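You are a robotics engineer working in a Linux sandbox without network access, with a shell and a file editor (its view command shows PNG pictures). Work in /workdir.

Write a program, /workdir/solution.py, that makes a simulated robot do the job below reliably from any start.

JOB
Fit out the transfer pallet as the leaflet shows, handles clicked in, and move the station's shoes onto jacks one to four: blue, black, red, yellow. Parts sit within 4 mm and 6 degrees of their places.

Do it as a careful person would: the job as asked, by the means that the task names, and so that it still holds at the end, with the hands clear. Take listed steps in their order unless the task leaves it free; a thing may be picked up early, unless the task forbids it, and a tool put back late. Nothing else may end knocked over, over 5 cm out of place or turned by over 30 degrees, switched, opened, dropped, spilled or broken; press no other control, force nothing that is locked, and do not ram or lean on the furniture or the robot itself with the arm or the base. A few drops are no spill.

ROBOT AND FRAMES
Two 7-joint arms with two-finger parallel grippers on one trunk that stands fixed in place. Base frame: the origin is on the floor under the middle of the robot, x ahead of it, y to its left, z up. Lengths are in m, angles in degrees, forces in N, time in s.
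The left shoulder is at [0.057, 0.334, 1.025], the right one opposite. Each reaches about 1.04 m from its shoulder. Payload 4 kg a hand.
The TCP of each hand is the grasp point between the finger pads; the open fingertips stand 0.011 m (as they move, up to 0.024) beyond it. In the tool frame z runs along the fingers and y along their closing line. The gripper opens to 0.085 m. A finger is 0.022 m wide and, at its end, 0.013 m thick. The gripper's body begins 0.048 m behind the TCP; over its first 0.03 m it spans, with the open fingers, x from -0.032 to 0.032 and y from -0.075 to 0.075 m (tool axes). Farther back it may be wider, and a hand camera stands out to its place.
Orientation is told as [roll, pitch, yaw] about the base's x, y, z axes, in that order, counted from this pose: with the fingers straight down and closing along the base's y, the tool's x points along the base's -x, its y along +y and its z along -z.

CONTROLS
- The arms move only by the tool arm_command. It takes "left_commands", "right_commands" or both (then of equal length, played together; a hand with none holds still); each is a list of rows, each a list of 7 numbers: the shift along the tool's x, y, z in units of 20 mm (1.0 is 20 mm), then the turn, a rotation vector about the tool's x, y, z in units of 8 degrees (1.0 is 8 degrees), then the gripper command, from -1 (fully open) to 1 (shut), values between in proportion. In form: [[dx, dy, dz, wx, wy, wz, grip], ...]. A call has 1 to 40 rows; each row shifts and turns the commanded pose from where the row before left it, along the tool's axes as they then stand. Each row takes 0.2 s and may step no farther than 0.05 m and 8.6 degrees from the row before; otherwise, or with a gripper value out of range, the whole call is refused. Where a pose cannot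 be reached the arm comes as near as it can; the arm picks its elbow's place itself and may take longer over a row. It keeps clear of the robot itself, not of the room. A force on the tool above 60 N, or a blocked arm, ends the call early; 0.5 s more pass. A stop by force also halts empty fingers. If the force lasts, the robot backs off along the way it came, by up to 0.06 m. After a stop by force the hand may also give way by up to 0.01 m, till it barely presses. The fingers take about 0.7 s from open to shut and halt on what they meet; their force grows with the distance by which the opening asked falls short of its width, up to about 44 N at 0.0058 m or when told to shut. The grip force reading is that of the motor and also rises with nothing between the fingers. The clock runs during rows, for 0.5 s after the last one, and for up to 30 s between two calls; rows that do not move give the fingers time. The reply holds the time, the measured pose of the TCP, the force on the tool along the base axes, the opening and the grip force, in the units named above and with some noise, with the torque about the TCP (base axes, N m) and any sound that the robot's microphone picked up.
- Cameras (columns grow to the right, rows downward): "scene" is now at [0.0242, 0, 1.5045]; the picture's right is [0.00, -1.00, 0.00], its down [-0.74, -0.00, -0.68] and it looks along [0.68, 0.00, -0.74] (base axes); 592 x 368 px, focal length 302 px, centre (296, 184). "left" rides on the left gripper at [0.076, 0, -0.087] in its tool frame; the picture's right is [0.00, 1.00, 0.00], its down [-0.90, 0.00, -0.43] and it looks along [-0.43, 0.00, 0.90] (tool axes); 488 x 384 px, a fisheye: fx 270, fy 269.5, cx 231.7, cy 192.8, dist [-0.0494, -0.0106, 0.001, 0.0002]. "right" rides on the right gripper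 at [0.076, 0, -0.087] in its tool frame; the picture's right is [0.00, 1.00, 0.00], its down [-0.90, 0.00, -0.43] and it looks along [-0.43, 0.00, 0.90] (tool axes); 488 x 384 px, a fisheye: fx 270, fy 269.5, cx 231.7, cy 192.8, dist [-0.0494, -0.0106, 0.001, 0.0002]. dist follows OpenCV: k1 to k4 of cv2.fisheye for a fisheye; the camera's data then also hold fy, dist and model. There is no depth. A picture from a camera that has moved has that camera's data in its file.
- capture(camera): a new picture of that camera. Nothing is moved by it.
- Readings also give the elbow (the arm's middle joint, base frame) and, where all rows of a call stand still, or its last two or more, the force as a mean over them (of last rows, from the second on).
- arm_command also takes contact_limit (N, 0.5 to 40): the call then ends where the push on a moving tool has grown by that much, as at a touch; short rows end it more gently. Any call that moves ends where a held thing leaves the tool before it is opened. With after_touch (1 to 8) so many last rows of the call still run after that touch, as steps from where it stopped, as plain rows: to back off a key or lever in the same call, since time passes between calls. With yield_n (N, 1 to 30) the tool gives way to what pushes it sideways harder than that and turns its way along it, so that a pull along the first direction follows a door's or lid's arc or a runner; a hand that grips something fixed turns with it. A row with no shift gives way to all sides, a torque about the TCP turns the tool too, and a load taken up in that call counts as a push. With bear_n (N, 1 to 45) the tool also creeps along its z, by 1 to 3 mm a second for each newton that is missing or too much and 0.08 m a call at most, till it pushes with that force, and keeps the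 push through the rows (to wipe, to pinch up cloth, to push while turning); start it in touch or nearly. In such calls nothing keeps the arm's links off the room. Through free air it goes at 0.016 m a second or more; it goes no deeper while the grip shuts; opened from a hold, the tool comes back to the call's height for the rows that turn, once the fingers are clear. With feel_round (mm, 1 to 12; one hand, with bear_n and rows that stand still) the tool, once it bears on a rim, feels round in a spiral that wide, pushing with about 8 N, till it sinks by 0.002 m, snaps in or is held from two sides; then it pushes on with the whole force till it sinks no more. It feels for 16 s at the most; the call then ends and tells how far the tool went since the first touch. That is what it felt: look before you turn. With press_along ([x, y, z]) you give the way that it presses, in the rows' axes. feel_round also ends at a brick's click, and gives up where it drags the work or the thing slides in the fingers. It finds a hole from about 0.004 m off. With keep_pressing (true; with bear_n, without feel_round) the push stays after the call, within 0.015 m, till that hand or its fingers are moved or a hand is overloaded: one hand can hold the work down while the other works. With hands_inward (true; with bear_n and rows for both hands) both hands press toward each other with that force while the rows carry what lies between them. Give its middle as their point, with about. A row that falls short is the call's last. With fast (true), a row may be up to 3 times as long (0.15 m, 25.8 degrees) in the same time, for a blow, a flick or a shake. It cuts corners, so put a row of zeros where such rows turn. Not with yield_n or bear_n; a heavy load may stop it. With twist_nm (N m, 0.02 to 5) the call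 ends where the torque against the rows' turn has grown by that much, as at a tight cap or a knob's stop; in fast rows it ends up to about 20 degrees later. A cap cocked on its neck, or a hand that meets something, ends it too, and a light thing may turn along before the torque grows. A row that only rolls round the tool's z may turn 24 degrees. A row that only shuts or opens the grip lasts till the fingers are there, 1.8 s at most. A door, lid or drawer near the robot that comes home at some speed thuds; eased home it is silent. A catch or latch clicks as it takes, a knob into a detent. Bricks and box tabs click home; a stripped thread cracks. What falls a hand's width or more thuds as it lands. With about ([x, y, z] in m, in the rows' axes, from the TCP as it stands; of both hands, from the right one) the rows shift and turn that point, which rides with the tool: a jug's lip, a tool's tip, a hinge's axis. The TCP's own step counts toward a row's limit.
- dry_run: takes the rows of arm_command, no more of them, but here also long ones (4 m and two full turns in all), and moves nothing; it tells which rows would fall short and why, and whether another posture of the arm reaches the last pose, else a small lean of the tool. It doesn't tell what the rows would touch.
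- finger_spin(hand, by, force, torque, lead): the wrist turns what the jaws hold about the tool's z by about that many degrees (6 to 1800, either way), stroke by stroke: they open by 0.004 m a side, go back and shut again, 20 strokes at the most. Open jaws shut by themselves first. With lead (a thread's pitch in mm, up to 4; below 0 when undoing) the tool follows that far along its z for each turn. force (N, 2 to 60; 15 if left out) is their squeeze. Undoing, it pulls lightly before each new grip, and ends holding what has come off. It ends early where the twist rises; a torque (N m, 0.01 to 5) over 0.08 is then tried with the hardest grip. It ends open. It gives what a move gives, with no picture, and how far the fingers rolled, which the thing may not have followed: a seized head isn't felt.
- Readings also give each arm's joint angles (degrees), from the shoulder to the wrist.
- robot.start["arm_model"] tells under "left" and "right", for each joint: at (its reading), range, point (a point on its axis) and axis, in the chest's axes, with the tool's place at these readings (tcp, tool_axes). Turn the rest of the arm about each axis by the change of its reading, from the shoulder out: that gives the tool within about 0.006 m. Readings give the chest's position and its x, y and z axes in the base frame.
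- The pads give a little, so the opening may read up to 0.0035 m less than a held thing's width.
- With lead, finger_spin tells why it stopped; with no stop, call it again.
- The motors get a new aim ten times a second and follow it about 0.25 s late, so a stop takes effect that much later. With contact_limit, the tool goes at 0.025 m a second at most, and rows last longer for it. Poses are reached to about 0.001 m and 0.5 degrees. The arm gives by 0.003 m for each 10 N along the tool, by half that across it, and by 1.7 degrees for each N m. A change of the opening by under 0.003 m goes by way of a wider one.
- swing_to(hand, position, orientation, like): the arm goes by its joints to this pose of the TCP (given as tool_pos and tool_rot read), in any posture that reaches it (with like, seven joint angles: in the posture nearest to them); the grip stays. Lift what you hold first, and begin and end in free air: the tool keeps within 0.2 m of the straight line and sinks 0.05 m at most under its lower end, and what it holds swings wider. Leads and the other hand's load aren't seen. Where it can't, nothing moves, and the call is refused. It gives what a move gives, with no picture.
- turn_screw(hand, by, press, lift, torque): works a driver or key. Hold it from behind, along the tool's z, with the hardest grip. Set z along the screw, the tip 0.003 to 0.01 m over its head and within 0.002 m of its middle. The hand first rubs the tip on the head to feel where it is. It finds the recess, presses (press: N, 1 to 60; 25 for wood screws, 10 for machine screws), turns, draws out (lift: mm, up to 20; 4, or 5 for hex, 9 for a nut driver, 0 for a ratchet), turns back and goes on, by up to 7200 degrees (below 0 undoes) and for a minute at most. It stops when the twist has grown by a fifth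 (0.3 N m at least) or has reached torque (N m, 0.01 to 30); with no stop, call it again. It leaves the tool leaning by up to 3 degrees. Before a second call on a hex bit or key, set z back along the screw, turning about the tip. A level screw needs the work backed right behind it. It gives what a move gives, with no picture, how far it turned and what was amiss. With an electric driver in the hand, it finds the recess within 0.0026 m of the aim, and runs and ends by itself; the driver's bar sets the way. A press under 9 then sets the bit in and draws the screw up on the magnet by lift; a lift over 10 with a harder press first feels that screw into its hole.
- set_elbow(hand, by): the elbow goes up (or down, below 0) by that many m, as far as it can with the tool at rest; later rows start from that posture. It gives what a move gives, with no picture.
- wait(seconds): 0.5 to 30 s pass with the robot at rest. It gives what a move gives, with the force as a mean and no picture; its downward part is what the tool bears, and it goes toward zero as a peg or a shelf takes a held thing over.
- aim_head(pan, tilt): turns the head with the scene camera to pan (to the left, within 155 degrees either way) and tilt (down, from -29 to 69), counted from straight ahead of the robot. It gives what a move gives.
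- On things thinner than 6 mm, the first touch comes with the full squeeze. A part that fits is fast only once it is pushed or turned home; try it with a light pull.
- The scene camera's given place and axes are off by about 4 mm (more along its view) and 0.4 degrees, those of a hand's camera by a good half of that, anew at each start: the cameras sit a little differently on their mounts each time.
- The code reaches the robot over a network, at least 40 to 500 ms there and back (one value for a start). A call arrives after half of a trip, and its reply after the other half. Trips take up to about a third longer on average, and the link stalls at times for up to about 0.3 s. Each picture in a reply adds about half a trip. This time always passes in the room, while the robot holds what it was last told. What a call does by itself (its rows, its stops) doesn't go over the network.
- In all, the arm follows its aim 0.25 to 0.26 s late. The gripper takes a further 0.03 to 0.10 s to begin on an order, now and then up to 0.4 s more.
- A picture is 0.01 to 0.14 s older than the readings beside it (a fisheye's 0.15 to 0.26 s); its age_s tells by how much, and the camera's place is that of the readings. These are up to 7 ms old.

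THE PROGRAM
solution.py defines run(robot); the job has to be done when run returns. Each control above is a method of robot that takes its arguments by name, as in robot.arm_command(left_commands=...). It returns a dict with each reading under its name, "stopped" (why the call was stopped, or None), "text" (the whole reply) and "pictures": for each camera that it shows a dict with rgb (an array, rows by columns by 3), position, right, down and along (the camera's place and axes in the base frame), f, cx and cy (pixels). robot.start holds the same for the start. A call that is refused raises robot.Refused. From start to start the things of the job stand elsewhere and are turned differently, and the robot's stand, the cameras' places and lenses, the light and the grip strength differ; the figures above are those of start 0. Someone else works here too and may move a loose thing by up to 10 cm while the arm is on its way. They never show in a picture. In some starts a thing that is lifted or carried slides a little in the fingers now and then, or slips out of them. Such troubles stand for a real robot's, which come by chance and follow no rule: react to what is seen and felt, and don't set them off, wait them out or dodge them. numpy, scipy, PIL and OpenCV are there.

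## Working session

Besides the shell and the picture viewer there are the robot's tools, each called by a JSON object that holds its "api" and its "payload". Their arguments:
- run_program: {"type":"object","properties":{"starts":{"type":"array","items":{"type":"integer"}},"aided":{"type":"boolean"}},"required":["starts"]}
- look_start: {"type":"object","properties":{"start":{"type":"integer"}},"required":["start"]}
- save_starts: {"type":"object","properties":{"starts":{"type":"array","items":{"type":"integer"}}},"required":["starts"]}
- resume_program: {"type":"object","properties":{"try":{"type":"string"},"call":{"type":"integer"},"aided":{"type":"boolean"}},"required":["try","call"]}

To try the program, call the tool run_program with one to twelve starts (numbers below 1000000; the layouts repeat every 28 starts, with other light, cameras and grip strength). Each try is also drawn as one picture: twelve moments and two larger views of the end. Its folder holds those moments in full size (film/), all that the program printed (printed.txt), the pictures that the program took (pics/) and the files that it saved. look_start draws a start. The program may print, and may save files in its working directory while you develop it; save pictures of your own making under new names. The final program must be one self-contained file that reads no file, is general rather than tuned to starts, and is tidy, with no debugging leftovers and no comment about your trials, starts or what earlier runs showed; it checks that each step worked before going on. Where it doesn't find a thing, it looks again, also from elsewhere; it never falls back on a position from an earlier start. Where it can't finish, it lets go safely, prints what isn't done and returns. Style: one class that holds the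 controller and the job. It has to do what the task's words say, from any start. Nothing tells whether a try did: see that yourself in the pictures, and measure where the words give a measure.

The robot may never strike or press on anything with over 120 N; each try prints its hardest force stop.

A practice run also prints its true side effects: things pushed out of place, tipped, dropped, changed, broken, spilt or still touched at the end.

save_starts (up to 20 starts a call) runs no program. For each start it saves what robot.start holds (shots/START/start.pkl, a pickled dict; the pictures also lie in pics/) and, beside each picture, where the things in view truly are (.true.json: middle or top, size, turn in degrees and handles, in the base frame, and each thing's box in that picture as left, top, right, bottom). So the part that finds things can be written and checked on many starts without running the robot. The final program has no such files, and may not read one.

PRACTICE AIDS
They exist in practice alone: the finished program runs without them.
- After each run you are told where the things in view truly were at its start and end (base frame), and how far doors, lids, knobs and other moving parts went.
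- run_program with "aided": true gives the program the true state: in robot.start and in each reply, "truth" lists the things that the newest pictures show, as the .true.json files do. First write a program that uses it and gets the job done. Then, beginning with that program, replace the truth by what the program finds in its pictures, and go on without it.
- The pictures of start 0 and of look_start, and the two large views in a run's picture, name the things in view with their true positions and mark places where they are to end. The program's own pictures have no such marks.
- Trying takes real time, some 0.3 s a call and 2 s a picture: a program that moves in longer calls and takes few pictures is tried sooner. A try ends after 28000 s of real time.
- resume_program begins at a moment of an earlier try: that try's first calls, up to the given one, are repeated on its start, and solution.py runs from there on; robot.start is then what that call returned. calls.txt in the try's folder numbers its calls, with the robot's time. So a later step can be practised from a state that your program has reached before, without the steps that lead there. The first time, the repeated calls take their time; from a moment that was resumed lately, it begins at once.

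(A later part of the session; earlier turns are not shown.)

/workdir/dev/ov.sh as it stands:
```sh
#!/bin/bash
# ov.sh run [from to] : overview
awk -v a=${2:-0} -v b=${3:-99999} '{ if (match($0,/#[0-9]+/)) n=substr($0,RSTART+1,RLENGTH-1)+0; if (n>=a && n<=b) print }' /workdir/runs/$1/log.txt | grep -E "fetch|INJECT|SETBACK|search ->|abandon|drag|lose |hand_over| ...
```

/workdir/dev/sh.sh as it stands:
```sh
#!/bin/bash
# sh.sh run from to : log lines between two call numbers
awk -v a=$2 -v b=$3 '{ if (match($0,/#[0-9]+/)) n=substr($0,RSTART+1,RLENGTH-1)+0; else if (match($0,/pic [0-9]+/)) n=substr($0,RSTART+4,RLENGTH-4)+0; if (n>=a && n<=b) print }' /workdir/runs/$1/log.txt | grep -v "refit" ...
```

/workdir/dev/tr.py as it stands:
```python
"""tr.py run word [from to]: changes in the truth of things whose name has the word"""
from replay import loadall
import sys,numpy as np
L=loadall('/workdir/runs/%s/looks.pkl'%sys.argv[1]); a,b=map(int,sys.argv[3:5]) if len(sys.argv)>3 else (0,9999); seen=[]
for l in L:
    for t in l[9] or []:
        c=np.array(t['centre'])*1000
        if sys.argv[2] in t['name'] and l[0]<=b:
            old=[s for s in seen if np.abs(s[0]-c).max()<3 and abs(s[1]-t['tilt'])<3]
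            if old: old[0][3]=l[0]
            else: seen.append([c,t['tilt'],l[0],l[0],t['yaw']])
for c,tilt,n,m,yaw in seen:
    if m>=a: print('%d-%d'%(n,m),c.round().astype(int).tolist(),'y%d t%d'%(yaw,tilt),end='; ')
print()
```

```bash
cd /workdir; dev/sh.sh 020_start153 245 308 210; echo; dev/sh.sh 020_start153 334 424 210 | grep -v "^follow"
```

```text
#245 t560 fetch rest [640 54 738][18 0 0] cost 0.8 right at [5 0 75] z [0.3 0 -1] y [0 -1 0] w 30 o 56 tilt 15 az 18 str 0.0
track rest pic 249 m0.81 l0.99 c0.2 base [-0.4 -0.7 0][0 0 0] T[0.6 -0.5 -1.3] y-72 t0
follow rest pic 253 m0.61 l0.69 c0.6 base [0.4 0.2 0][0 0 0.3] T[1 -0.3 -1.3] y-72 t0
follow rest pic 257 m0.60 l0.67 c0.8 base [0.4 -1.2 0][0 0 0.7] T[1.4 -0.5 -1.3] y-72 t0
#257 attach -> grip force 39.0 width 29.6 bar 0.47 
follow rest pic 260 m0.75 l0.92 c0.6 pads [1.7 -0.1 3.9][0.2 -0.1 0] 
#260 sight_load -> [1.1 0.4 2.9][0.4 0 -0.8] T[1.5 -0.3 5.2] y-72 t3 
#260 t590 deliver rest
#260 t590 set_down cost 0.1 pallet [702 -113 749][0 0 0] tilt 15 az -2 str 0.0
follow rest pic 263 m0.71 l0.76 c0.8 pads [0.8 0 3.8][0 2.7 0] 
#263 sight_load -> [1.1 0.4 2.9][0.4 0 -0.8] T[2 -0.1 4.6] y-91 t4 
#265 right n20 STOP [700 -113 869.7] F[0.2 -0.3 1.1] w29.8 3
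#266 the right tool went since the first touch: [-0.0023, 0.0017, -0.0134] / stopped in row 1 (right hand): it sank and bears again, or is held from two sides; the commanded pose is now the measured one
#266 right n1 STOP [698 -111.9 856] F[0.9 -1.1 0] w29.8 
#268 right n12 STOP [698.2 -111.9 856] F[-0.6 0.5 0.8] w29.8 6
#270 right n15 STOP [698.2 -111.9 856] F[-0.6 -0.8 2.2] w29.8 10
follow rest pic 272 m0.69 l0.72 c0.8 pads [0.2 0 3.7][0.1 2.1 0] 
#272 sight_load -> [1.1 0.4 2.9][0.4 0 -0.8] T[1.2 -1 5.1] y-91 t3 (3s)
#272 insert -> False [-3.3 -0.2 7.7][-0.8 0.8 0.1] (20s)
follow rest pic 275 m0.70 l0.75 c0.8 pads [0.8 0 3.8][0 2.9 0] 
#275 sight_load -> [1.1 0.4 2.9][0.4 0 -0.8] T[1.5 0.1 5.4] y-91 t3 
#277 right n20 STOP [699.4 -113.5 869.6] F[-0.4 -0.3 0.7] w29.8 3
#278 the right tool went since the first touch: [-0.002, 0.0004, -0.0134] / stopped in row 1 (right hand): it sank and bears again, or is held from two sides; the commanded pose is now the measured one
#278 right n1 STOP [697.1 -114 856.5] F[0.2 -0.4 -0.2] w29.8 
#280 right n12 STOP [697.2 -114.1 856.5] F[-0.4 0.4 1.5] w29.8 6
#282 right n15 STOP [699.7 -114.1 855.5] F[-0.7 -0.8 0.6] w29.8 10
follow rest pic 284 m0.64 l0.65 c0.7 pads [-0.6 0.1 3.6][0 0.9 -0.1] 
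#284 sight_load -> [1.1 0.4 2.9][0.4 0 -0.8] T[2.1 -0.2 4.7] y-90 t2 
#284 insert -> False [-1.5 1 6.7][0.9 0.2 0.8] (19s)
SETBACK the rest does not go into its place
#285 t648 deliver rest
#285 t648 inspect rest
track rest pic 290+293+296+298 m0.87 l0.99 c3.1 pads [-1 1.4 6.6][-0.7 1.9 1.2] 
#298 measure_load -> True [-2.5 1.7 8.5][-0.8 1.9 -0.1] T[0.1 0.1 -1.8] y-38 t17 bar 0.55 (25s)
#298 t680 set_down cost 0.0 pallet [702 -113 749][0 0 0] tilt 13 az 3 str 0.0
follow rest pic 302 m0.69 l0.74 c0.8 pads [1.4 -0.2 0.4][0.1 2.1 -0.1] 
#302 sight_load -> [-2.5 1.7 8.5][-0.8 1.9 -0.1] T[0.3 -1.7 -1.6] y-90 t1 (3s)
#304 right n20 STOP [704.4 -111.5 869.9] F[1 1.3 -0.7] w29.8 3
#305 the right tool went since the first touch: [-0.0019, -0.0001, -0.0139] / stopped in row 1 (right hand): it sank and bears again, or is held from two sides; the commanded pose is now the measured one
#305 right n1 STOP [703.3 -113.4 855.4] F[0.8 0.5 1.3] w29.8 
#305 insert -> True [-2.1 -2.9 0.8][-1.1 0.8 -0.1] (10s)

#334 t755 fetch rest [528 -7 738][-110 0 0] cost 0.4 right at [0 -5 67] z [0 -0.3 -1] y [1 0 0] w 12 o 40 tilt 15 az 160 str 0.1
track rest pic 337 m0.90 l0.96 c0.7 base [-1.6 -1.8 0][0 0 0] T[-0.5 -0.6 -1.3] y160 t0
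#345 attach -> grip force 38.7 width 12.0 bar 0.55 (4s)
#348 sight_load -> [2 0.5 1.6][-0.4 4.4 -0.4] T[1.2 -1.1 11] y160 t2 
#348 t781 deliver rest
#348 t781 set_down cost 0.3 pallet [702 -288 748][180 0 0] tilt 19 az 89 str 0.2
#351 sight_load -> [2 0.5 1.6][-0.4 4.4 -0.4] T[-0.5 -1.5 10.2] y90 t6 
#353 right n22 STOP [702.8 -292.4 865.4] F[-0.8 0.1 0.4] w12.0 3
#354 the right tool went since the first touch: [-0.0005, -0.0069, -0.0129] / stopped in row 1 (right hand): it sank and bears again, or is held from two sides; the commanded pose is now the measured one
#354 right n1 STOP [702.7 -299.9 853.6] F[-0.2 -1.1 0.5] w12.0 
#356 sight_load -> [0.3 0.7 0.9][-0.6 0.4 -0.4] T[-0.3 0.3 11.9] y90 t6 (3s)
#356 insert -> False [-0.3 -0.6 13.9][5.2 0.2 0.5] (23s)
#359 sight_load -> [2.9 0.7 1.2][-0.8 5.1 -0.4] T[0.4 -3.8 10.9] y90 t6 
#361 right n23 STOP [703.1 -294.3 866.2] F[-0.6 0 0.4] w12.0 3
#362 the right tool went since the first touch: [0.0003, -0.0056, -0.0127] / stopped in row 1 (right hand): it sank and bears again, or is held from two sides; the commanded pose is now the measured one
#362 right n1 STOP [701.6 -299.4 854] F[0.2 -0.2 0.9] w12.0 
#364 sight_load -> [0.5 0.7 -0.7][-0.8 1 -0.4] T[-0.9 -1.5 13.6] y90 t6 
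#364 insert -> False [-2.3 -1.1 15][4.1 1.1 0.8] (18s)
SETBACK the rest does not go into its place
#365 t834 deliver rest
#365 t834 inspect rest
track rest pic 369+372+375+377 m0.84 l0.93 c2.7 pads [-2.8 0.1 6.4][0.2 -1.8 0.2] 
#377 measure_load -> True [2.2 0.8 6][-0.5 -0.8 -0.4] T[0 -2.9 4.4] y120 t27 bar 0.55 (21s)
#377 t860 set_down cost 0.3 pallet [702 -288 748][0 0 0] tilt 14 az -92 str 0.2
#381 sight_load -> [4 0.8 6.9][-0.5 1.5 -0.4] T[2 1.2 5.4] y-91 t0 (3s)
#383 right n20 STOP [702.1 -284.9 864.4] F[0.3 0 0.6] w12.0 3
#384 the right tool went since the first touch: [0.0006, 0.0008, -0.0116] / stopped in row 1 (right hand): it sank and bears again, or is held from two sides; the commanded pose is now the measured one
#384 right n1 STOP [702.4 -284.7 853.1] F[0.2 -0.4 0.9] w12.0 
#386 right n11 STOP [702.6 -284.7 853.1] F[0.1 0.6 1.1] w12.0 6
#388 right n14 STOP [703.6 -285.2 853.2] F[-0.7 0.1 0] w12.0 10
#390 sight_load -> [4 0.8 6.9][-0.5 1.5 -0.4] T[0.6 1.9 4.8] y-90 t2 (3s)
#390 insert -> False [-1.4 3.4 6.4][0 0.2 0.4] (20s)
#393 sight_load -> [4 0.8 6.9][-0.5 1.5 -0.4] T[0.4 1.9 4.7] y-90 t2 (3s)
#395 right n20 STOP [702.5 -285.8 865.6] F[1.1 1 -1.1] w12.0 3
#396 the right tool went since the first touch: [0.0, 0.0007, -0.0121] / stopped in row 1 (right hand): it sank and bears again, or is held from two sides; the commanded pose is now the measured one
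#396 right n1 STOP [703 -285.2 853.6] F[0 0 0.6] w12.0 
#398 right n12 STOP [703.2 -285.2 853.6] F[-0.2 0.2 0.3] w12.0 6
#400 right n14 STOP [703.7 -284.9 853.5] F[0.1 0.2 1.6] w12.0 10
#402 sight_load -> [4 0.8 6.9][-0.5 1.5 -0.4] T[1.2 1.7 4.7] y-91 t2 
#402 insert -> False [1.8 2.1 7][0.1 0.1 0] (17s)
SETBACK the rest does not go into its place
#403 t919 deliver rest
#403 t919 inspect rest
track rest pic 407+410+413+415 m0.88 l0.98 c2.5 pads [-2.4 -0.1 8.2][0 -2.3 0.4] 
#415 measure_load -> True [7.4 0.6 14.8][-0.3 -0.8 -0.1] T[0.9 -2.6 1.9] y120 t27 bar 0.55 (19s)
#415 t946 set_down cost 4.3 None [640 -300 738][0 0 0] tilt 14 az -91 str 0.2
#419 sight_load -> [7.4 0.7 17.7][-0.4 -1.8 0] T[1.5 -0.1 0.3] y-90 t0 
#421 right n10 STOP [638.6 -302.3 849.5] F[-0.6 0.3 0.1] w12.0 3
#421 insert -> True [-1.3 0.4 1.5][0 0.1 0.1] 
```

```bash
cd /workdir; dev/sh.sh 020_start153 528 536 260; echo; dev/sh.sh 020_start153 613 660 200 | grep -v "^follow"; for r in 141 144; do grep -A8 " drag \(red\|blue\|black\|yellow\)" runs/020_start$r/log.txt | head -24 | cut -c1-230; done
```

```text
#528 t1204 fetch red [736 443 755][127 12 -81] cost 93.9 left at [-140 1 68] z [-0.2 1 0] y [0 0 1] w 31 o 40 tilt 26 az -74 str 0.3
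#528 t1204 drag red[-16 58 0]
#533 left n11 STOP [717.9 354.7 835] F[-0.4 0.2 0.2] w0.0 3
#535 t1236 lose red [720 501 755][127 12 -81]
#535 t1236 search red

#613 search -> | [736 443 753][127 12 -79] (24s)
#613 t1414 fetch red [736 443 753][127 12 -79] cost 94.5 left at [-140 1 68] z [-0.2 1 0] y [0 0 1] w 31 o 48 tilt 26 az -78 str 0.4
track red pic 617 m0.77 l0.93 c0.9 base [1.9 -1.8 4.8][-0.5 -1.5 0.8] T[2.2 -2.1 4.9] y-52 t81
#625 attach -> grip force 39.0 width 24.6 bar 0.54 (3s)
#628 sight_load -> [0.6 -0.7 11.3][-1.7 5.2 0.5] T[4.4 -2.8 11.7] y-49 t77 UNSURE (3s)
#628 t1444 deliver red
#628 t1444 inspect red
#629 stopped in row 9 (left hand): the held thing left the tool; the commanded pose is now the measured one
#629 t1448 lose red [729 373 868][125 19 -78]
SETBACK the red has left the left hand
#629 t1448 search red
#644 search -> | [785 376 796][100 7 -109] (24s)
#644 t1475 fetch red [785 376 796][100 7 -109] cost 18.5 left at [-98 12 66] z [-0.2 1 0] y [0 0 1] w 39 o 64 tilt 26 az -32 str 0.4
track red pic 648 m0.78 l0.88 c1.1 base [-0.9 -3.2 2.8][-0.5 -0.4 -0.2] T[-1.3 -3.2 2.4] y-80 t110
#656 attach -> grip force 38.7 width 40.5 bar 0.43 
#659 sight_load -> [0.1 0.2 0.4][0 0.5 -0.1] T[-0.5 -3.3 4.3] y-80 t110 
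#659 t1506 deliver red
#659 t1506 hand_over cost 10.7 at [-7 -1 68] z [0.3 0 -0.9] y [0.1 -1 0] w 42 o 68
  #889 t1660 drag yellow[-120 0 0]
      #894 left n11 STOP [815 -16 855.8] F[-1 -0.8 1] w0.0 3
    #896 t1697 lose yellow [749 -30 823][-6 5 -161]
#896 t1697 search yellow
    refit pallet None [0.7 -0.4 -0.5][0 0 0]
#912 search -> | [863 -31 827][-7 3 -161] (35s)
#912 t1725 fetch yellow [863 -31 827][-7 3 -161] cost inf 
  #912 t1725 drag yellow[-120 0 0]
      #916 right n11 STOP [812.4 -19.8 853.5] F[-0.4 -0.6 0.7] w0.0 3
    #918 t1768 lose yellow [743 -31 827][-7 3 -161]
#918 t1768 search yellow
    refit pallet None [0.3 1.1 0.6][0 0 0.1]
#933 search -> | [865 -31 824][-7 4 -161] (24s)
#933 t1788 fetch yellow [865 -31 824][-7 4 -161] cost inf 
  #933 t1788 drag yellow[-120 0 0]
      #937 right n11 STOP [816.7 -18.6 853.6] F[0.4 -1 0.4] w0.1 3
    #939 t1826 lose yellow [745 -31 824][-7 4 -161]
#939 t1826 search yellow
    refit pallet None [-0.2 -0.8 0.4][0 0 0]
#954 search -> | [766 -28 824][-4 4 -160] (24s)
#954 t1844 fetch yellow [766 -28 824][-4 4 -160] cost 89.7 left at [-51 0 10] z [0.7 0 0.7] y [0 1 0] w 23 o 48 tilt 47 az 14 str 0.4
  #954 t1844 drag yellow[-87 23 0]
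      #958 right n11 STOP [718.5 -16.9 855.3] F[-0.3 -0.8 0.1] w0.2 3
    #960 t1888 lose yellow [679 -5 824][-4 4 -160]
  #607 t1191 drag red[-26 -15 0]
      #612 left n11 STOP [690.6 37.8 841.9] F[0.7 -0.4 -0.4] w0.0 3
      #613 left n7 STOP [680 32 839.9] F[0.5 0 0.5] w0.0 15
    #614 t1231 lose red [599 7 758][-129 -11 -49]
#614 t1231 search red
    refit pallet None [0 -0.3 -0.2][0 0 0]
#629 search -> | [623 24 766][-129 -8 -62] (34s)
#629 t1253 fetch red [623 24 766][-129 -8 -62] cost 93.6 left at [-9 -3 71] z [-1 0.2 0] y [0.2 0.8 0.5] w 50 o 68 tilt 71 az 44 str 0.8
  #629 t1253 drag red[-26 -15 0]
      #633 left n11 STOP [696.1 33.3 837.8] F[0.1 0.3 2.7] w0.0 3
      #634 arm_command ! heard: pop
    #635 t1284 lose red [597 9 766][-129 -8 -62]
#635 t1284 search red
    refit pallet None [0 0.1 -0.4][0 0 0]
#650 search -> | [625 25 776][-130 -2 -79] (28s)
#650 t1307 press handle
      #654 arm_command ! heard: snap
--
  #655 t1329 drag red[-30 0 0]
      #658 left n11 STOP [707.8 34 837.3] F[0.6 -0.2 -0.1] w0.0 3
    #660 t1347 lose red [595 25 776][-130 -2 -79]
#660 t1347 search red
    refit pallet None [-0.8 0.3 1.5][0 0 -0.1]
#675 search -> | [624 27 778][-130 -2 -81] (22s)
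```

{"api": "look_start", "payload": {"start": 153}}

```text
t: 0.0
left_tool_pos: [0.5082, 0.1928, 1.0308]
left_tool_rot: [0.0, -0.2, 0.0]
left_wrist_force: [1.1, 0.3, 0.2]
left_wrist_torque: [-0.03, 0.03, 0.0]
left_gripper_width: 0.0851
left_grasp_force: 0.0
left_joint angles: [-7.8, 27.6, -39.7, 79.7, 17.6, 78.8, 148.0]
left_elbow: [0.2492, 0.3631, 1.4014]
right_tool_pos: [0.4088, -0.2131, 1.0915]
right_tool_rot: [0.0, 0.1, -0.1]
right_wrist_force: [-0.2, 0.2, 0.3]
right_wrist_torque: [0.0, -0.02, 0.0]
right_gripper_width: 0.085
right_grasp_force: 0.1
right_joint angles: [-34.7, 20.3, -73.8, 88.6, 19.5, 85.7, 140.4]
right_elbow: [0.1718, -0.4185, 1.4222]
chest position: [-0.0002, -0.0009, 1.0251]
chest axes: [[1.0, 0.0, 0.0], [0.0, 1.0, 0.0], [0.0, 0.0, 1.0]]
head pan, tilt: [5.0, 47.6]
pictures: runs/021_start153/pics/000_scene.png, runs/021_start153/pics/000_right.png, runs/021_start153/pics/000_left.png
```

View /workdir/runs/021_start153/pics/000_scene.png

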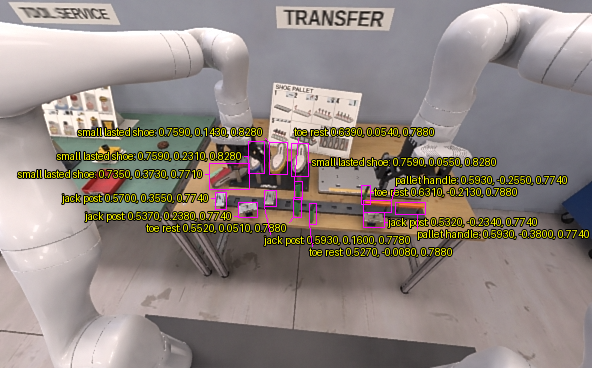

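```bash
cd /workdir; grep -n -A22 "^SHOE_SECTIONS" solution.py | cut -c1-150; cat dev/t47.py; cat dev/worlds.py; cat src/10_geometry.py | sed -n 1,110p
```

```text
218:SHOE_SECTIONS = np.array([
219-    [-148.3, 7.8, 75.5, 9.8, 75, 11.1, 68.7, 11.3, 63.6, 10.9, 60, 9.7, 59.5, 6.7, 4.7, 3.7, 4.1, 4.9, 5.8],
220-    [-145.6, 7.7, 77.8, 16.8, 76.4, 18.1, 69.8, 18, 62.6, 15.7, 56.8, 12.3, 56.1, 6.9, -2.2, -3.5, -2.5, 0.5, 3.3],
221-    [-139.5, 7.1, 80.3, 22.3, 78.2, 24.8, 70.8, 24.4, 61.6, 19.5, 53.8, 13.7, 53.9, 6.6, -8.5, -11.4, -9.5, -4.2, 0.7],
222-    [-130.9, 12.9, 82.7, 26.4, 80.5, 29.1, 72, 27.6, 61.7, 21.5, 53, 14.1, 52.5, -0.2, -13.6, -17.7, -14.4, -8.2, -1],
223-    [-118.6, 17.5, 84.7, 29.3, 82.8, 32.8, 74.1, 30.3, 61.5, 23, 52, 13.8, 51.5, -7.2, -19.3, -24.1, -20.2, -12.5, -3.1],
224-    [-104.1, 20, 85.9, 30.2, 84.5, 34.8, 75.2, 31.5, 61.5, 23.3, 52.2, 13.1, 50.8, -13.2, -23.5, -28.9, -24.8, -15.9, -5.6],
225-    [-89.7, 19.9, 85.7, 29.5, 84.6, 34.2, 74.8, 30.8, 60.2, 21.4, 50.5, 11.3, 48.9, -16.1, -25.8, -30.9, -27.3, -17.3, -6.9],
226-    [-75.3, 18, 84.8, 27.1, 83.6, 31.4, 73.4, 27.6, 56.9, 19.2, 46, 10.1, 42.3, -16.7, -26, -30.6, -26.4, -17.4, -7.7],
227-    [-61.7, 13, 83.2, 21.7, 82.7, 25.9, 70.9, 23.1, 51.6, 15.8, 33.9, 8.9, 25.1, -14.6, -23.9, -28.7, -24.7, -16.3, -8.5],
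228-    [-52.5, 9.3, 81.9, 16.8, 81.4, 21.4, 69.6, 19.6, 47.3, 12.8, 22.1, 10.3, 4, -12.4, -21.7, -26.5, -22.8, -14.2, -11.2],
229-    [-44.2, 7.4, 80.7, 14.8, 80.5, 19.2, 68.3, 18.2, 46.2, 11, 19.2, 8.7, 0, -10.9, -20.6, -24.9, -21.6, -12.2, -9.6],
230-    [-30.3, 7.4, 79.9, 15, 79.7, 18.5, 68.1, 18.3, 47.1, 12.3, 25.4, 8.6, 0, -9.4, -18.9, -22.5, -20.4, -12.6, -8.9],
231-    [-15.5, 9.2, 81, 17.6, 80.7, 20, 68.1, 20, 51.2, 14.6, 33.9, 8.7, 0, -9.7, -19, -22, -21.1, -14.8, -8.9],
232-    [-0.8, 9.7, 82, 19.1, 81.5, 21.4, 68.2, 21.4, 54.2, 17.2, 41.7, 8.8, 0, -9.4, -19.1, -22.4, -22.2, -17.3, -9.1],
233-    [8.9, 7.4, 82, 18.5, 81.5, 20.6, 68.2, 20.5, 54.2, 16.5, 42.3, 8.7, 0, -7.1, -18.3, -21.4, -21.2, -16.7, -9.1],
234-    [17.2, 3.8, 82.2, 16.7, 81.5, 18.4, 68.2, 17.8, 53.3, 14.1, 38.1, 8.9, 0, -3.9, -16.4, -18.6, -18.2, -14.1, -9.3],
235-    [24.6, 0.3, 82.5, 12.9, 81.6, 14.7, 68.3, 13.8, 51.3, 10.5, 34.2, 5.2, 0, -0.3, -12.7, -14.6, -13.7, -10.8, -5.7],
236-    [28.3, 0.3, 82, 8, 81.7, 9.2, 68.4, 8.5, 50.4, 5.5, 32.4, 1.3, 22.7, -0.3, -7.6, -8.8, -8.4, -5.8, -2],
237-    [31.2, 0.3, 80.3, 1.8, 80.2, 2, 68.5, 1.7, 49.5, 1, 34.6, 0.5, 33.7, -0.3, -1.3, -1.5, -1.9, -1, -0.5]])
238-
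239-
240-def shoe_solids(colour):
from t28 import *
import time
for name,n in (('018_start117',484),('018_start117',546),('018_start125',694),('018_start125',1425)):
    r=Run(name); j=job_at(r,n); T=time.time(); p,plan=j.choose(j.next_pairs()); t1=time.time()-T
    w=j.way_out(p); print(name,n,p.name,(p.frame[:3,3]*1000).round(),'plan %.1f (%.0fs)'%(plan.cost,t1),vars(w),'%.0fs'%(time.time()-T-t1),flush=True)
from t28 import *
import json
def truth(s):
    T={}
    for f in glob.glob('/workdir/shots/%d/pics/*.true.json'%s):
        for t in json.load(open(f))['things']: T[(t['name'],tuple(t['centre']))]=t
    return list(T.values())
def truth_world(s):
    class R: start={h+k:v for h in HANDS for k,v in (('_tool_pos',[0,0,1]),('_tool_rot',[0,0,0]))}
    j=Job(R); T=truth(s); y0=-0.245+0.05*{0:1,2:-2,4:1,5:-1,9:1,17:1,19:-1,20:2,22:-2,23:-1,24:1,26:-2,27:2}.get(s,0)
    j.bench=0.74; j.fixtures={n:SimpleNamespace(shape=shape_of(n),frame=pose(p)) for n,p in dict(pallet=(0.76,y0,0.764),station=(0.76,y0+0.43,0.746),rack=(0.593,y0+0.197,0.758),leaflet=(0.96,y0+0.15,0.74)).items()}
    j.inland=np.minimum.reduce([PLAN[...,0]-0.49,1.23-PLAN[...,0],PLAN[...,1]-y0+0.405,y0+0.8-PLAN[...,1]])
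    rng=np.random.default_rng(s); shoes=[t for t in T if 'shoe' in t['name']]; names=list(rng.permutation(['blue','black','yellow']))
    shoes.sort(key=lambda t:(t['tilt']==0,-t['centre'][1])); names=['red']+names if shoes[0]['tilt'] else list(rng.permutation(SHOE_ORDER))
    def put(name,R,c):
        p=next(p for p in j.parts if p.name==name and p.frame is None); f=pose(c,R)@pose(-p.shape.middle)
        low=carry(f,p.shape.vertices)[:,2].min()
        p.frame=shifted(f,UP*max(0,0.74-low))
    for n,t in zip(names,shoes):
        R=turn('ZYX',t['yaw']+180,5,t['tilt']*(1 if t['centre'][2]>0.764 else -1)) if t['tilt']>60 else turn('ZY',t['yaw']+180,-t['tilt'])
        put(n,R,np.array(t['centre']))
    for t in T:
        for k in ('handle','post','rest'):
            if k in t['name']: put(k,turn('z',t['yaw']+90),np.array(t['centre']))
    return j
def desc(hand,tool):
    z=tool[:3,2]; return 'tilt %.0f az %.0f str %.1f'%(np.degrees(np.arccos(-z[2])),np.degrees(np.arctan2(z[1],z[0])),strain(hand,tool))
def gdesc(g): return 'at %s z %s w %.0f o %.0f'%((carry(g.frame,(0,0,fingertip(g.width)))*1000).round(),g.frame[:3,2].round(1),g.width*1000,g.opening*1000)
def dry(j,verbose=False,steps=60):
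    out=[]
    for _ in range(steps):
        T=time.time()
        held=[p for p in j.parts if p.hand]
        if held:
            p=held[0]; goals,clear=p.errand; p.moves+=0.5; plan=j.plan(p,goals if p.moves<MOST_MOVES else [],clear_of=clear)
            if not np.isfinite(plan.cost): out.append('%s ABANDON'%p.name); p.hand=None; p.frame=p.last; p.moves=99; continue
            if plan.taking:
                if verbose: print('      hand-over cost %.1f'%plan.cost,gdesc(plan.taking),'|',desc(p.hand,plan.target@inverse(p.hold)),'|',desc(OTHER[p.hand],plan.target@plan.taking.frame),'%.1fs'%(time.time()-T))
                p.hand=OTHER[p.hand]; p.grip=plan.taking.frame; p.hold=inverse(plan.taking.frame); p.width=plan.taking.width; p.frame=plan.target; out.append('H')
            else:
                if verbose: print('      put on',plan.target.base,plan.target.frame[:3,3],'cost %.1f'%plan.cost,desc(p.hand,plan.target.frame@inverse(p.hold)),'rel %.0f'%(plan.release*1000),'%.1fs'%(time.time()-T))
                if p.kind=='shoe': out.append('(%.0f%s)'%(carry(p.grip,(0,0,0.01))[0]*1000,'s'*bool(abs(p.grip[1,1])<0.995)))
                p.hand=None; p.frame=plan.target.frame; p.clicked=plan.target.base=='pallet'; out.append({'pallet':'.','station':'S',None:'B'}[plan.target.base])
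        elif pairs:=j.next_pairs():
            p,plan=j.choose(pairs); p.moves+=1
            if not np.isfinite(plan.cost): out.append(' %s NOPLAN'%p.name); p.moves=99; continue
            if verbose: print(p.name,p.frame[:3,3],plan.hand,'cost %.1f'%plan.cost,gdesc(plan.grip),desc(plan.hand,p.frame@plan.grip.frame),'%.1fs'%(time.time()-T))
            p.last=p.frame; p.hand=plan.hand; p.grip=plan.grip.frame; p.hold=inverse(plan.grip.frame); p.width=plan.grip.width; out.append(' %s%s%.0f'%({'blue':'Bl','black':'Bk','red':'R','yellow':'Y'}.get(p.name,p.name[0]),plan.hand[0],plan.cost))
        else: break
    return ''.join(out)
if __name__=='__main__':
    for s in sys.argv[1:]:
        if s!='v': T=time.time(); print(s,dry(truth_world(int(s)),'v' in sys.argv),'%.0fs'%(time.time()-T),flush=True)
"""Fits out the shoe transfer pallet: handles, jack posts, toe rests, then the four shoes.

Every thing has a small mesh. It is found by colour in the hand cameras' pictures and placed exactly by
fitting the mesh's edges. A part goes to its place in one hand, or from hand to hand where one arm
cannot do both ends of the move. Poses are 4 x 4 matrices in metres; meshes are drawn in millimetres.
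"""
from contextlib import suppress
from functools import lru_cache
from itertools import product
from types import SimpleNamespace

import cv2
import numpy as np
from scipy.ndimage import gaussian_filter, maximum_filter, minimum_filter1d
from scipy.spatial import cKDTree
from scipy.spatial.transform import Rotation

MM = 0.001
UP = np.array([0.0, 0.0, 1.0])


# ---------------------------------------------------------------- poses

def pose(position=(0, 0, 0), rotation=np.eye(3)):
    """One pose or, like most of the helpers below, a whole array of them."""
    matrix = np.zeros(np.broadcast_shapes(np.shape(position)[:-1], np.shape(rotation)[:-2]) + (4, 4))
    matrix[..., :3, :3], matrix[..., :3, 3], matrix[..., 3, 3] = rotation, position, 1
    return matrix


def turn(axes, *degrees):
    angles = np.stack(np.broadcast_arrays(*degrees), axis=-1)
    return Rotation.from_euler(axes, angles.reshape(-1, len(axes)), degrees=True).as_matrix().reshape(*angles.shape[:-1], 3, 3)


def spin(vector):
    return Rotation.from_rotvec(vector).as_matrix()


def spin_of(rotation):
    return Rotation.from_matrix(rotation).as_rotvec()


def inverse(frame):
    return pose(-(frame[..., None, :3, 3] @ frame[..., :3, :3])[..., 0, :], frame[..., :3, :3].swapaxes(-1, -2))


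def carry(frame, points):
    origin = frame[..., :3, 3].reshape(*frame.shape[:-2], *[1] * (np.ndim(points) - 1), 3)
    return np.asarray(points) @ frame[..., :3, :3].swapaxes(-1, -2) + origin


def shifted(frame, by):
    return pose(frame[..., :3, 3] + by, frame[..., :3, :3])


def backed(tool, distance):
    return shifted(tool, -distance * tool[..., :3, 2])


def unit(vectors):
    return vectors / (np.linalg.norm(vectors, axis=-1, keepdims=True) + 1e-12)


def apart(a, b):
    """Distance (m) and angle (degrees) between two poses."""
    return np.linalg.norm(a[:3, 3] - b[:3, 3]), np.degrees(np.linalg.norm(spin_of(a[:3, :3].T @ b[:3, :3])))


def heading(frame):
    return np.degrees(np.arctan2(frame[1, 0], frame[0, 0]))


def pointing(tilt, azimuth=0.0, twist=0.0):
    """Tool axes tilted from straight down toward the azimuth; with no twist the camera is on top."""
    return turn('ZY', azimuth, -tilt) @ np.diag([1.0, -1.0, -1.0]) @ turn('z', twist)


def directions(count):
    """Unit vectors spread evenly over the sphere, from straight up to straight down."""
    z, around = np.linspace(1, -1, count), np.arange(count) * np.pi * (3 - 5 ** 0.5)
    return np.c_[np.sqrt(1 - z * z) * np.cos(around), np.sqrt(1 - z * z) * np.sin(around), z]


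WAYS = directions(150)
ATTITUDES = turn('ZYZ', np.arange(0, 360, 15)[:, None], -np.degrees(np.arccos(WAYS[:, 2])),
                 -np.degrees(np.arctan2(WAYS[:, 1], WAYS[:, 0]))).reshape(-1, 3, 3)


# ---------------------------------------------------------------- meshes

PAINTS = ('wood', 'room', 'red', 'orange', 'yellow', 'green', 'mint', 'blue', 'black', 'slate', 'steel', 'grey', 'white',
          'navy', 'leather', 'paper', 'mirror')


def loft(rings, paint, ends=None):
    """Closed solid through rings of points; paint is one colour or one for each patch between the rings."""
    rings = np.asarray(rings, float)
    count, around = rings.shape[:2]
    paint = np.broadcast_to(paint, (count - 1, around))
    faces = []
    for i, k in product(range(count - 1), range(around)):
        a, b, c, d = rings[i, k], rings[i, (k + 1) % around], rings[i + 1, (k + 1) % around], rings[i + 1, k]
        faces += [((a, b, c), paint[i, k]), ((a, c, d), paint[i, k])]
    for k in range(around):
        faces.append(((rings[0].mean(0), rings[0, (k + 1) % around], rings[0, k]), ends or paint[0, k]))
        faces.append(((rings[-1].mean(0), rings[-1, k], rings[-1, (k + 1) % around]), ends or paint[-1, k]))
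    outward = sum(np.linalg.det(corners) for corners, _ in faces) > 0
    return [(corners if outward else corners[::-1], colour) for corners, colour in faces]
```

```bash
cd /workdir; dev/ov.sh 020_start150 140 1200 112 | head -110; ls runs/020_start150/state* | tr '\n' ' ' | sed 's/runs\/020_start150\/state//g; s/\.z//g'
```

```text
#143 press -> True (10s)
#143 fetch post [641 453 740][-72 0 0] c2.6 left at [-2 0 49] w 35 o 60 tilt 45 az -72 s0.1
#159 set_down c1.3 pallet [817 -114 750] tilt 45 az -1 s0.7
#173 fetch post [593 160 744][180 0 0] c0.9 right at [-3 0 37] w 35 o 52 tilt 15 az -0 s0.2
#178 lose rest [550 -43 740][-143 0 0]
SETBACK something near the post has moved
#194 search -> rest|  (21s)
#223 search -> rest|  (60s)
#238 search -> rest|  (37s)
#266 search -> rest|  (59s)
#266 fetch post [593 160 744][180 0 0] c0.8 right at [-3 0 37] w 35 o 52 tilt 15 az -0 s0.2
#281 set_down c0.2 pallet [818 -290 750][180 0 0] tilt 15 az -1 s0.1
#291 fetch post [593 90 744] c0.5 right at [3 0 37] w 35 o 60 tilt 15 az -0 s0.1
#306 set_down c0.4 pallet [817 -378 751] tilt 15 az 1 s0.1
#307 INJECT [710 -157 872]
#308 lose post [710 -157 872]
SETBACK the post has left the right hand
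#323 search -> rest| [710 -155 766][179 0 0] (38s)
#323 fetch post [710 -155 766][179 0 0] c0.4 right at [-3 0 37] w 35 o 60 tilt 15 az -1 s0.0
#338 set_down c0.4 pallet [817 -378 750][180 0 0] tilt 15 az -1 s0.1
#352 fetch post [592 300 744][-180 0 0] c3.9 right at [-7 0 40] w 35 o 60 tilt 45 az 0 s0.8
#367 set_down c2.7 pallet [817 -201 750][180 0 0] tilt 45 az 0 s2.4
#377 fetch rest [524 137 740][90 0 0] c0.5 right at [0 -5 67] w 12 o 40 tilt 15 az 0 s0.1
#392 set_down c0.3 pallet [701 -113 750][180 0 0] tilt 15 az 88 s0.3
#402 fetch rest [634 -219 740][152 0 0] c0.4 right at [0 0 66] w 12 o 40 tilt 0 az 137 s0.1
#416 set_down c0.3 pallet [702 -203 750][180 0 0] tilt 0 az 105 s0.3
#425 fetch rest [575 -479 740][34 0 0] c0.3 right at [0 5 67] w 12 o 40 tilt 15 az 124 s0.0
#439 set_down c0.3 pallet [703 -290 750][180 0 0] tilt 15 az -91 s0.2
#449 fetch blue [817 229 785] c3.2 left at [-20 -1 67] w 41 o 68 tilt 40 az 3 s0.9
#465 set_down c1.0 pallet [820 -113 799] tilt 40 az 3 s0.8
#476 fetch black [817 52 785] c1.2 right at [-25 0 56] w 44 o 68 tilt 31 az 15 s0.1
#492 set_down c0.3 pallet [817 -202 800] tilt 31 az 16 s0.1
#503 fetch red [738 378 764][-128 5 89] c14.1 left at [-96 -1 67] w 39 o 64 tilt 5 az 63 s0.3
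#519 hand_over c7.8 at [-15 0 56] w 43 o 69
#547 set_down c0.1 pallet [817 -289 799] tilt 20 az 20 s0.0
#548 INJECT [748 -77 913][9 -6 22]
#549 lose red [748 -77 913][9 -6 22]
SETBACK the red has left the right hand
#564 search -> rest red|  (79s)
#593 search -> rest red|  (105s)
#607 search -> rest red|  (60s)
#635 search -> rest red|  (99s)
#635 fetch blue [817 -109 801][-3 0 -10] c4.1 left at [-25 -1 56] w 43 o 68 tilt 31 az -17 s0.5
#651 set_down c3.4 station [817 317 785] tilt 30 az 4 s0.2
#673 fetch post [818 -114 752][-2 -4 -7] c18.4 right at [-1 0 50] w 35 o 60 tilt 20 az -21 s0.6
#689 set_down c17.3 None [640 -20 740][90 0 0] tilt 15 az 90 s0.2
#698 fetch post [640 -20 740][90 0 0] c16.6 left at [-3 0 37] w 35 o 60 tilt 15 az -90 s0.4
#714 set_down c19.1 None [620 420 740] tilt 15 az 179 s0.0
#723 fetch post [620 420 740] c19.0 left at [0 0 29] w 35 o 60 tilt 0 az 0 s0.0
#738 set_down c22.0 None [620 420 740] tilt 0 az -90 s0.0
#747 fetch post [620 420 740] c22.0 left at [0 0 29] w 35 o 60 tilt 0 az 0 s0.0
#761 set_down c25.0 None [620 420 740] tilt 0 az -73 s0.0
#770 fetch post [620 420 740] c25.0 left at [0 0 29] w 35 o 60 tilt 0 az 0 s0.0
#784 set_down c28.0 None [620 420 740] tilt 1 az -155 s0.0
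#793 fetch post [620 420 740] c28.0 left at [0 0 29] w 35 o 60 tilt 0 az 0 s0.0
#807 set_down c31.0 None [620 420 740] tilt 0 az -83 s0.0
#816 fetch post [620 420 740] c31.0 left at [0 0 29] w 35 o 60 tilt 0 az 0 s0.0
#830 set_down c34.0 None [620 420 740] tilt 0 az -113 s0.0
#839 fetch post [620 420 740] c34.0 left at [0 0 29] w 35 o 60 tilt 0 az 0 s0.0
#853 set_down c37.0 None [620 420 740] tilt 1 az 132 s0.0
#862 fetch post [620 420 740] c37.0 left at [0 0 29] w 35 o 60 tilt 0 az 0 s0.0
#876 set_down c3.0 None [620 420 740] tilt 0 az 8 s0.0
#877 lose post [620 420 869]
SETBACK the post has left the left hand
#892 search -> post rest red|  (113s)
#921 search -> post rest red|  (151s)
#936 search -> post rest red|  (98s)
#964 search -> post rest red|  (156s)
VERDICT han 1/0/0 han 1/0/0 pos 88/0/0! pos 0/0/0 pos 0/0/0 pos 1/0/0 res 2/0/3 res 1/1/1 res 1/0/0 res 87/0/0! 
END calls 978 1863 real 2692 cpu 918
0054 0070 0082 0096 0123 0137 0143 0159 0173 0179 0194 0223 0238 0266 0281 0291 0306 0308 0323 0338 0352 0367 0377 0392 0402 0416 0425 0439 0449 0465 0476 0492 0503 0519 0547 0549 0564 0593 0607 0635 0651 0673 0689 0698 0714 0723 0738 0747 0761 0770 0784 0793 0807 0816 0830 0839 0853 0862 0876 0877 0892 0921 0936 0964 0976 
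```

```bash
cd /workdir; dev/ov.sh 020_start144 540 1200 112 | head -70; grep -n "heard" runs/020_start144/log.txt | sed 's/arm_command ! //' | awk '{$1="";print}' | tr '\n' ';' | cut -c1-900; python3 dev/tr.py 020_start144 handle 540 900
```

```text
#563 set_down c0.1 pallet [818 -240 799] tilt 20 az 4 s0.0
#564 INJECT [628 15 853][-166 45 -40]
#565 lose red [628 15 853][-166 45 -40]
SETBACK the red has left the right hand
#580 search -> | [625 22 758][-129 -11 -49] (33s)
#580 fetch blue [816 -64 799][4 0 0] c1.0 right at [-28 -1 62] w 43 o 68 tilt 30 az 8 s0.0
#595 set_down c0.1 pallet [818 -64 798] tilt 30 az 5 s0.0
#607 fetch red [625 22 758][-129 -11 -49] c92.2 left at [-9 0 65] w 46 o 72 tilt 69 az 48 s0.8
#607 drag red[-26 -15 0]
#614 lose red [599 7 758][-129 -11 -49]
#629 search -> | [623 24 766][-129 -8 -62] (34s)
#629 fetch red [623 24 766][-129 -8 -62] c93.6 left at [-9 -3 71] w 50 o 68 tilt 71 az 44 s0.8
#629 drag red[-26 -15 0]
#635 lose red [597 9 766][-129 -8 -62]
#650 search -> | [625 25 776][-130 -2 -79] (28s)
#650 press handle
#655 press -> True (14s)
#655 fetch red [625 25 776][-130 -2 -79] c90.9 left at [-105 -17 68] w 35 o 44 tilt 35 az 35 s0.2
#655 drag red[-30 0 0]
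#660 lose red [595 25 776][-130 -2 -79]
#675 search -> | [624 27 778][-130 -2 -81] (22s)
#675 fetch red [624 27 778][-130 -2 -81] c91.4 left at [-105 -17 68] w 35 o 44 tilt 35 az 37 s0.2
#675 drag red[-30 0 0]
#681 lose red [594 27 778][-130 -2 -81]
#696 search -> | [625 27 776][-131 -3 -77] (22s)
#696 fetch red [625 27 776][-131 -3 -77] c91.4 left at [-105 -17 68] w 35 o 44 tilt 35 az 31 s0.2
#696 drag red[-30 0 0]
#702 lose red [595 27 776][-131 -3 -77]
#717 search -> | [625 27 775][-132 -3 -79] (20s)
#717 press handle
#722 press -> True (12s)
#722 fetch red [625 27 775][-132 -3 -79] c91.4 left at [-105 -17 68] w 35 o 44 tilt 35 az 32 s0.2
#737 set_down c35.9 None [612 518 750][90 5 -78] tilt 43 az -103 s0.1
SETBACK the red has slid in the fingers
#753 hand_over c9.1 at [-19 -1 68] w 41 o 67
#781 set_down c0.1 pallet [818 -240 798] tilt 20 az 3 s0.0
#794 fetch handle [761 1 750][180 0 0] c87.5 right at [41 0 53] w 14 o 40 tilt 60 az -0 s1.0
#794 drag handle[-16 58 0]
#801 lose handle [745 59 750][180 0 0]
#816 search -> | [760 2 750] (24s)
#816 fetch handle [760 2 750] c87.5 right at [-32 -1 51] w 17 o 44 tilt 84 az -12 s1.9
#816 drag handle[0 60 0]
#822 lose handle [760 62 750]
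#837 search -> | [759 2 750][180 0 0] (25s)
#837 fetch handle [759 2 750][180 0 0] c87.6 right at [28 2 51] w 17 o 44 tilt 84 az -12 s1.9
#837 drag handle[0 60 0]
#843 lose handle [759 62 750][180 0 0]
#858 search -> | [761 1 750][180 0 0] (27s)
#858 fetch handle [761 1 750][180 0 0] c87.6 right at [28 2 51] w 17 o 44 tilt 84 az -12 s1.9
#858 drag handle[-16 58 0]
#864 lose handle [745 59 750][180 0 0]
#879 search -> | [759 2 750] (22s)
#879 fetch handle [759 2 750] c87.5 right at [-32 -1 51] w 17 o 44 tilt 84 az -12 s1.9
#879 drag handle[0 60 0]
#885 lose handle [759 62 750]
#900 search -> | [760 1 750][180 0 0] (22s)
#900 fetch handle [760 1 750][180 0 0] c87.6 right at [28 2 51] w 17 o 44 tilt 84 az -12 s1.9
#928 abandon handle
#931 lose handle [940 -304 757][-141 -20 -8]
#948 search -> | [930 -276 745][24 0 88] (23s)
#948 fetch handle [930 -276 745][24 0 88] cinf 
#948 drag handle[-23 -87 0]
#954 lose handle [907 -363 745][24 0 88]
#969 search -> | [900 -367 745][23 0 88] (26s)
#969 fetch handle [900 -367 745][23 0 88] c36.0 right at [-20 3 54] w 15 o 40 tilt 30 az 20 s0.6
#984 set_down c36.1 None [598 -438 745][45 0 88] tilt 30 az 42 s0.5
#993 fetch handle [598 -438 745][45 0 88] c36.4 right at [18 -3 54] w 15 o 40 tilt 2 az -45 s0.1
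#1008 set_down c38.3 None [620 -430 745][0 0 88] tilt 2 az -111 s0.0
#1019 fetch handle [620 -430 745][0 0 88] c39.3 right at [18 -3 54] w 15 o 40 tilt 2 az -90 s0.0
#1034 set_down c41.6 None [620 -430 745][0 0 88] tilt 2 az 109 s0.0
 #78 heard: snap; #103 the right tool went since the first touch: [0.0021, 0.002, -0.0139] / heard: snap / stopped in row 1 (right hand): it sank and bears again, or is held from two sides; the commanded pose is now the measured one; #350 heard: thud; #634 heard: pop; #654 heard: snap; #700 heard: pop; #721 heard: snap; #735 heard: pop; #799 heard: snap; #842 heard: pop; #883 heard: snap; #884 heard: pop;
82-900 [760, -392, 781] y90 t0; 107-900 [760, 2, 781] y-90 t0; 737-737 [760, 0, 781] y-90 t5; 
```

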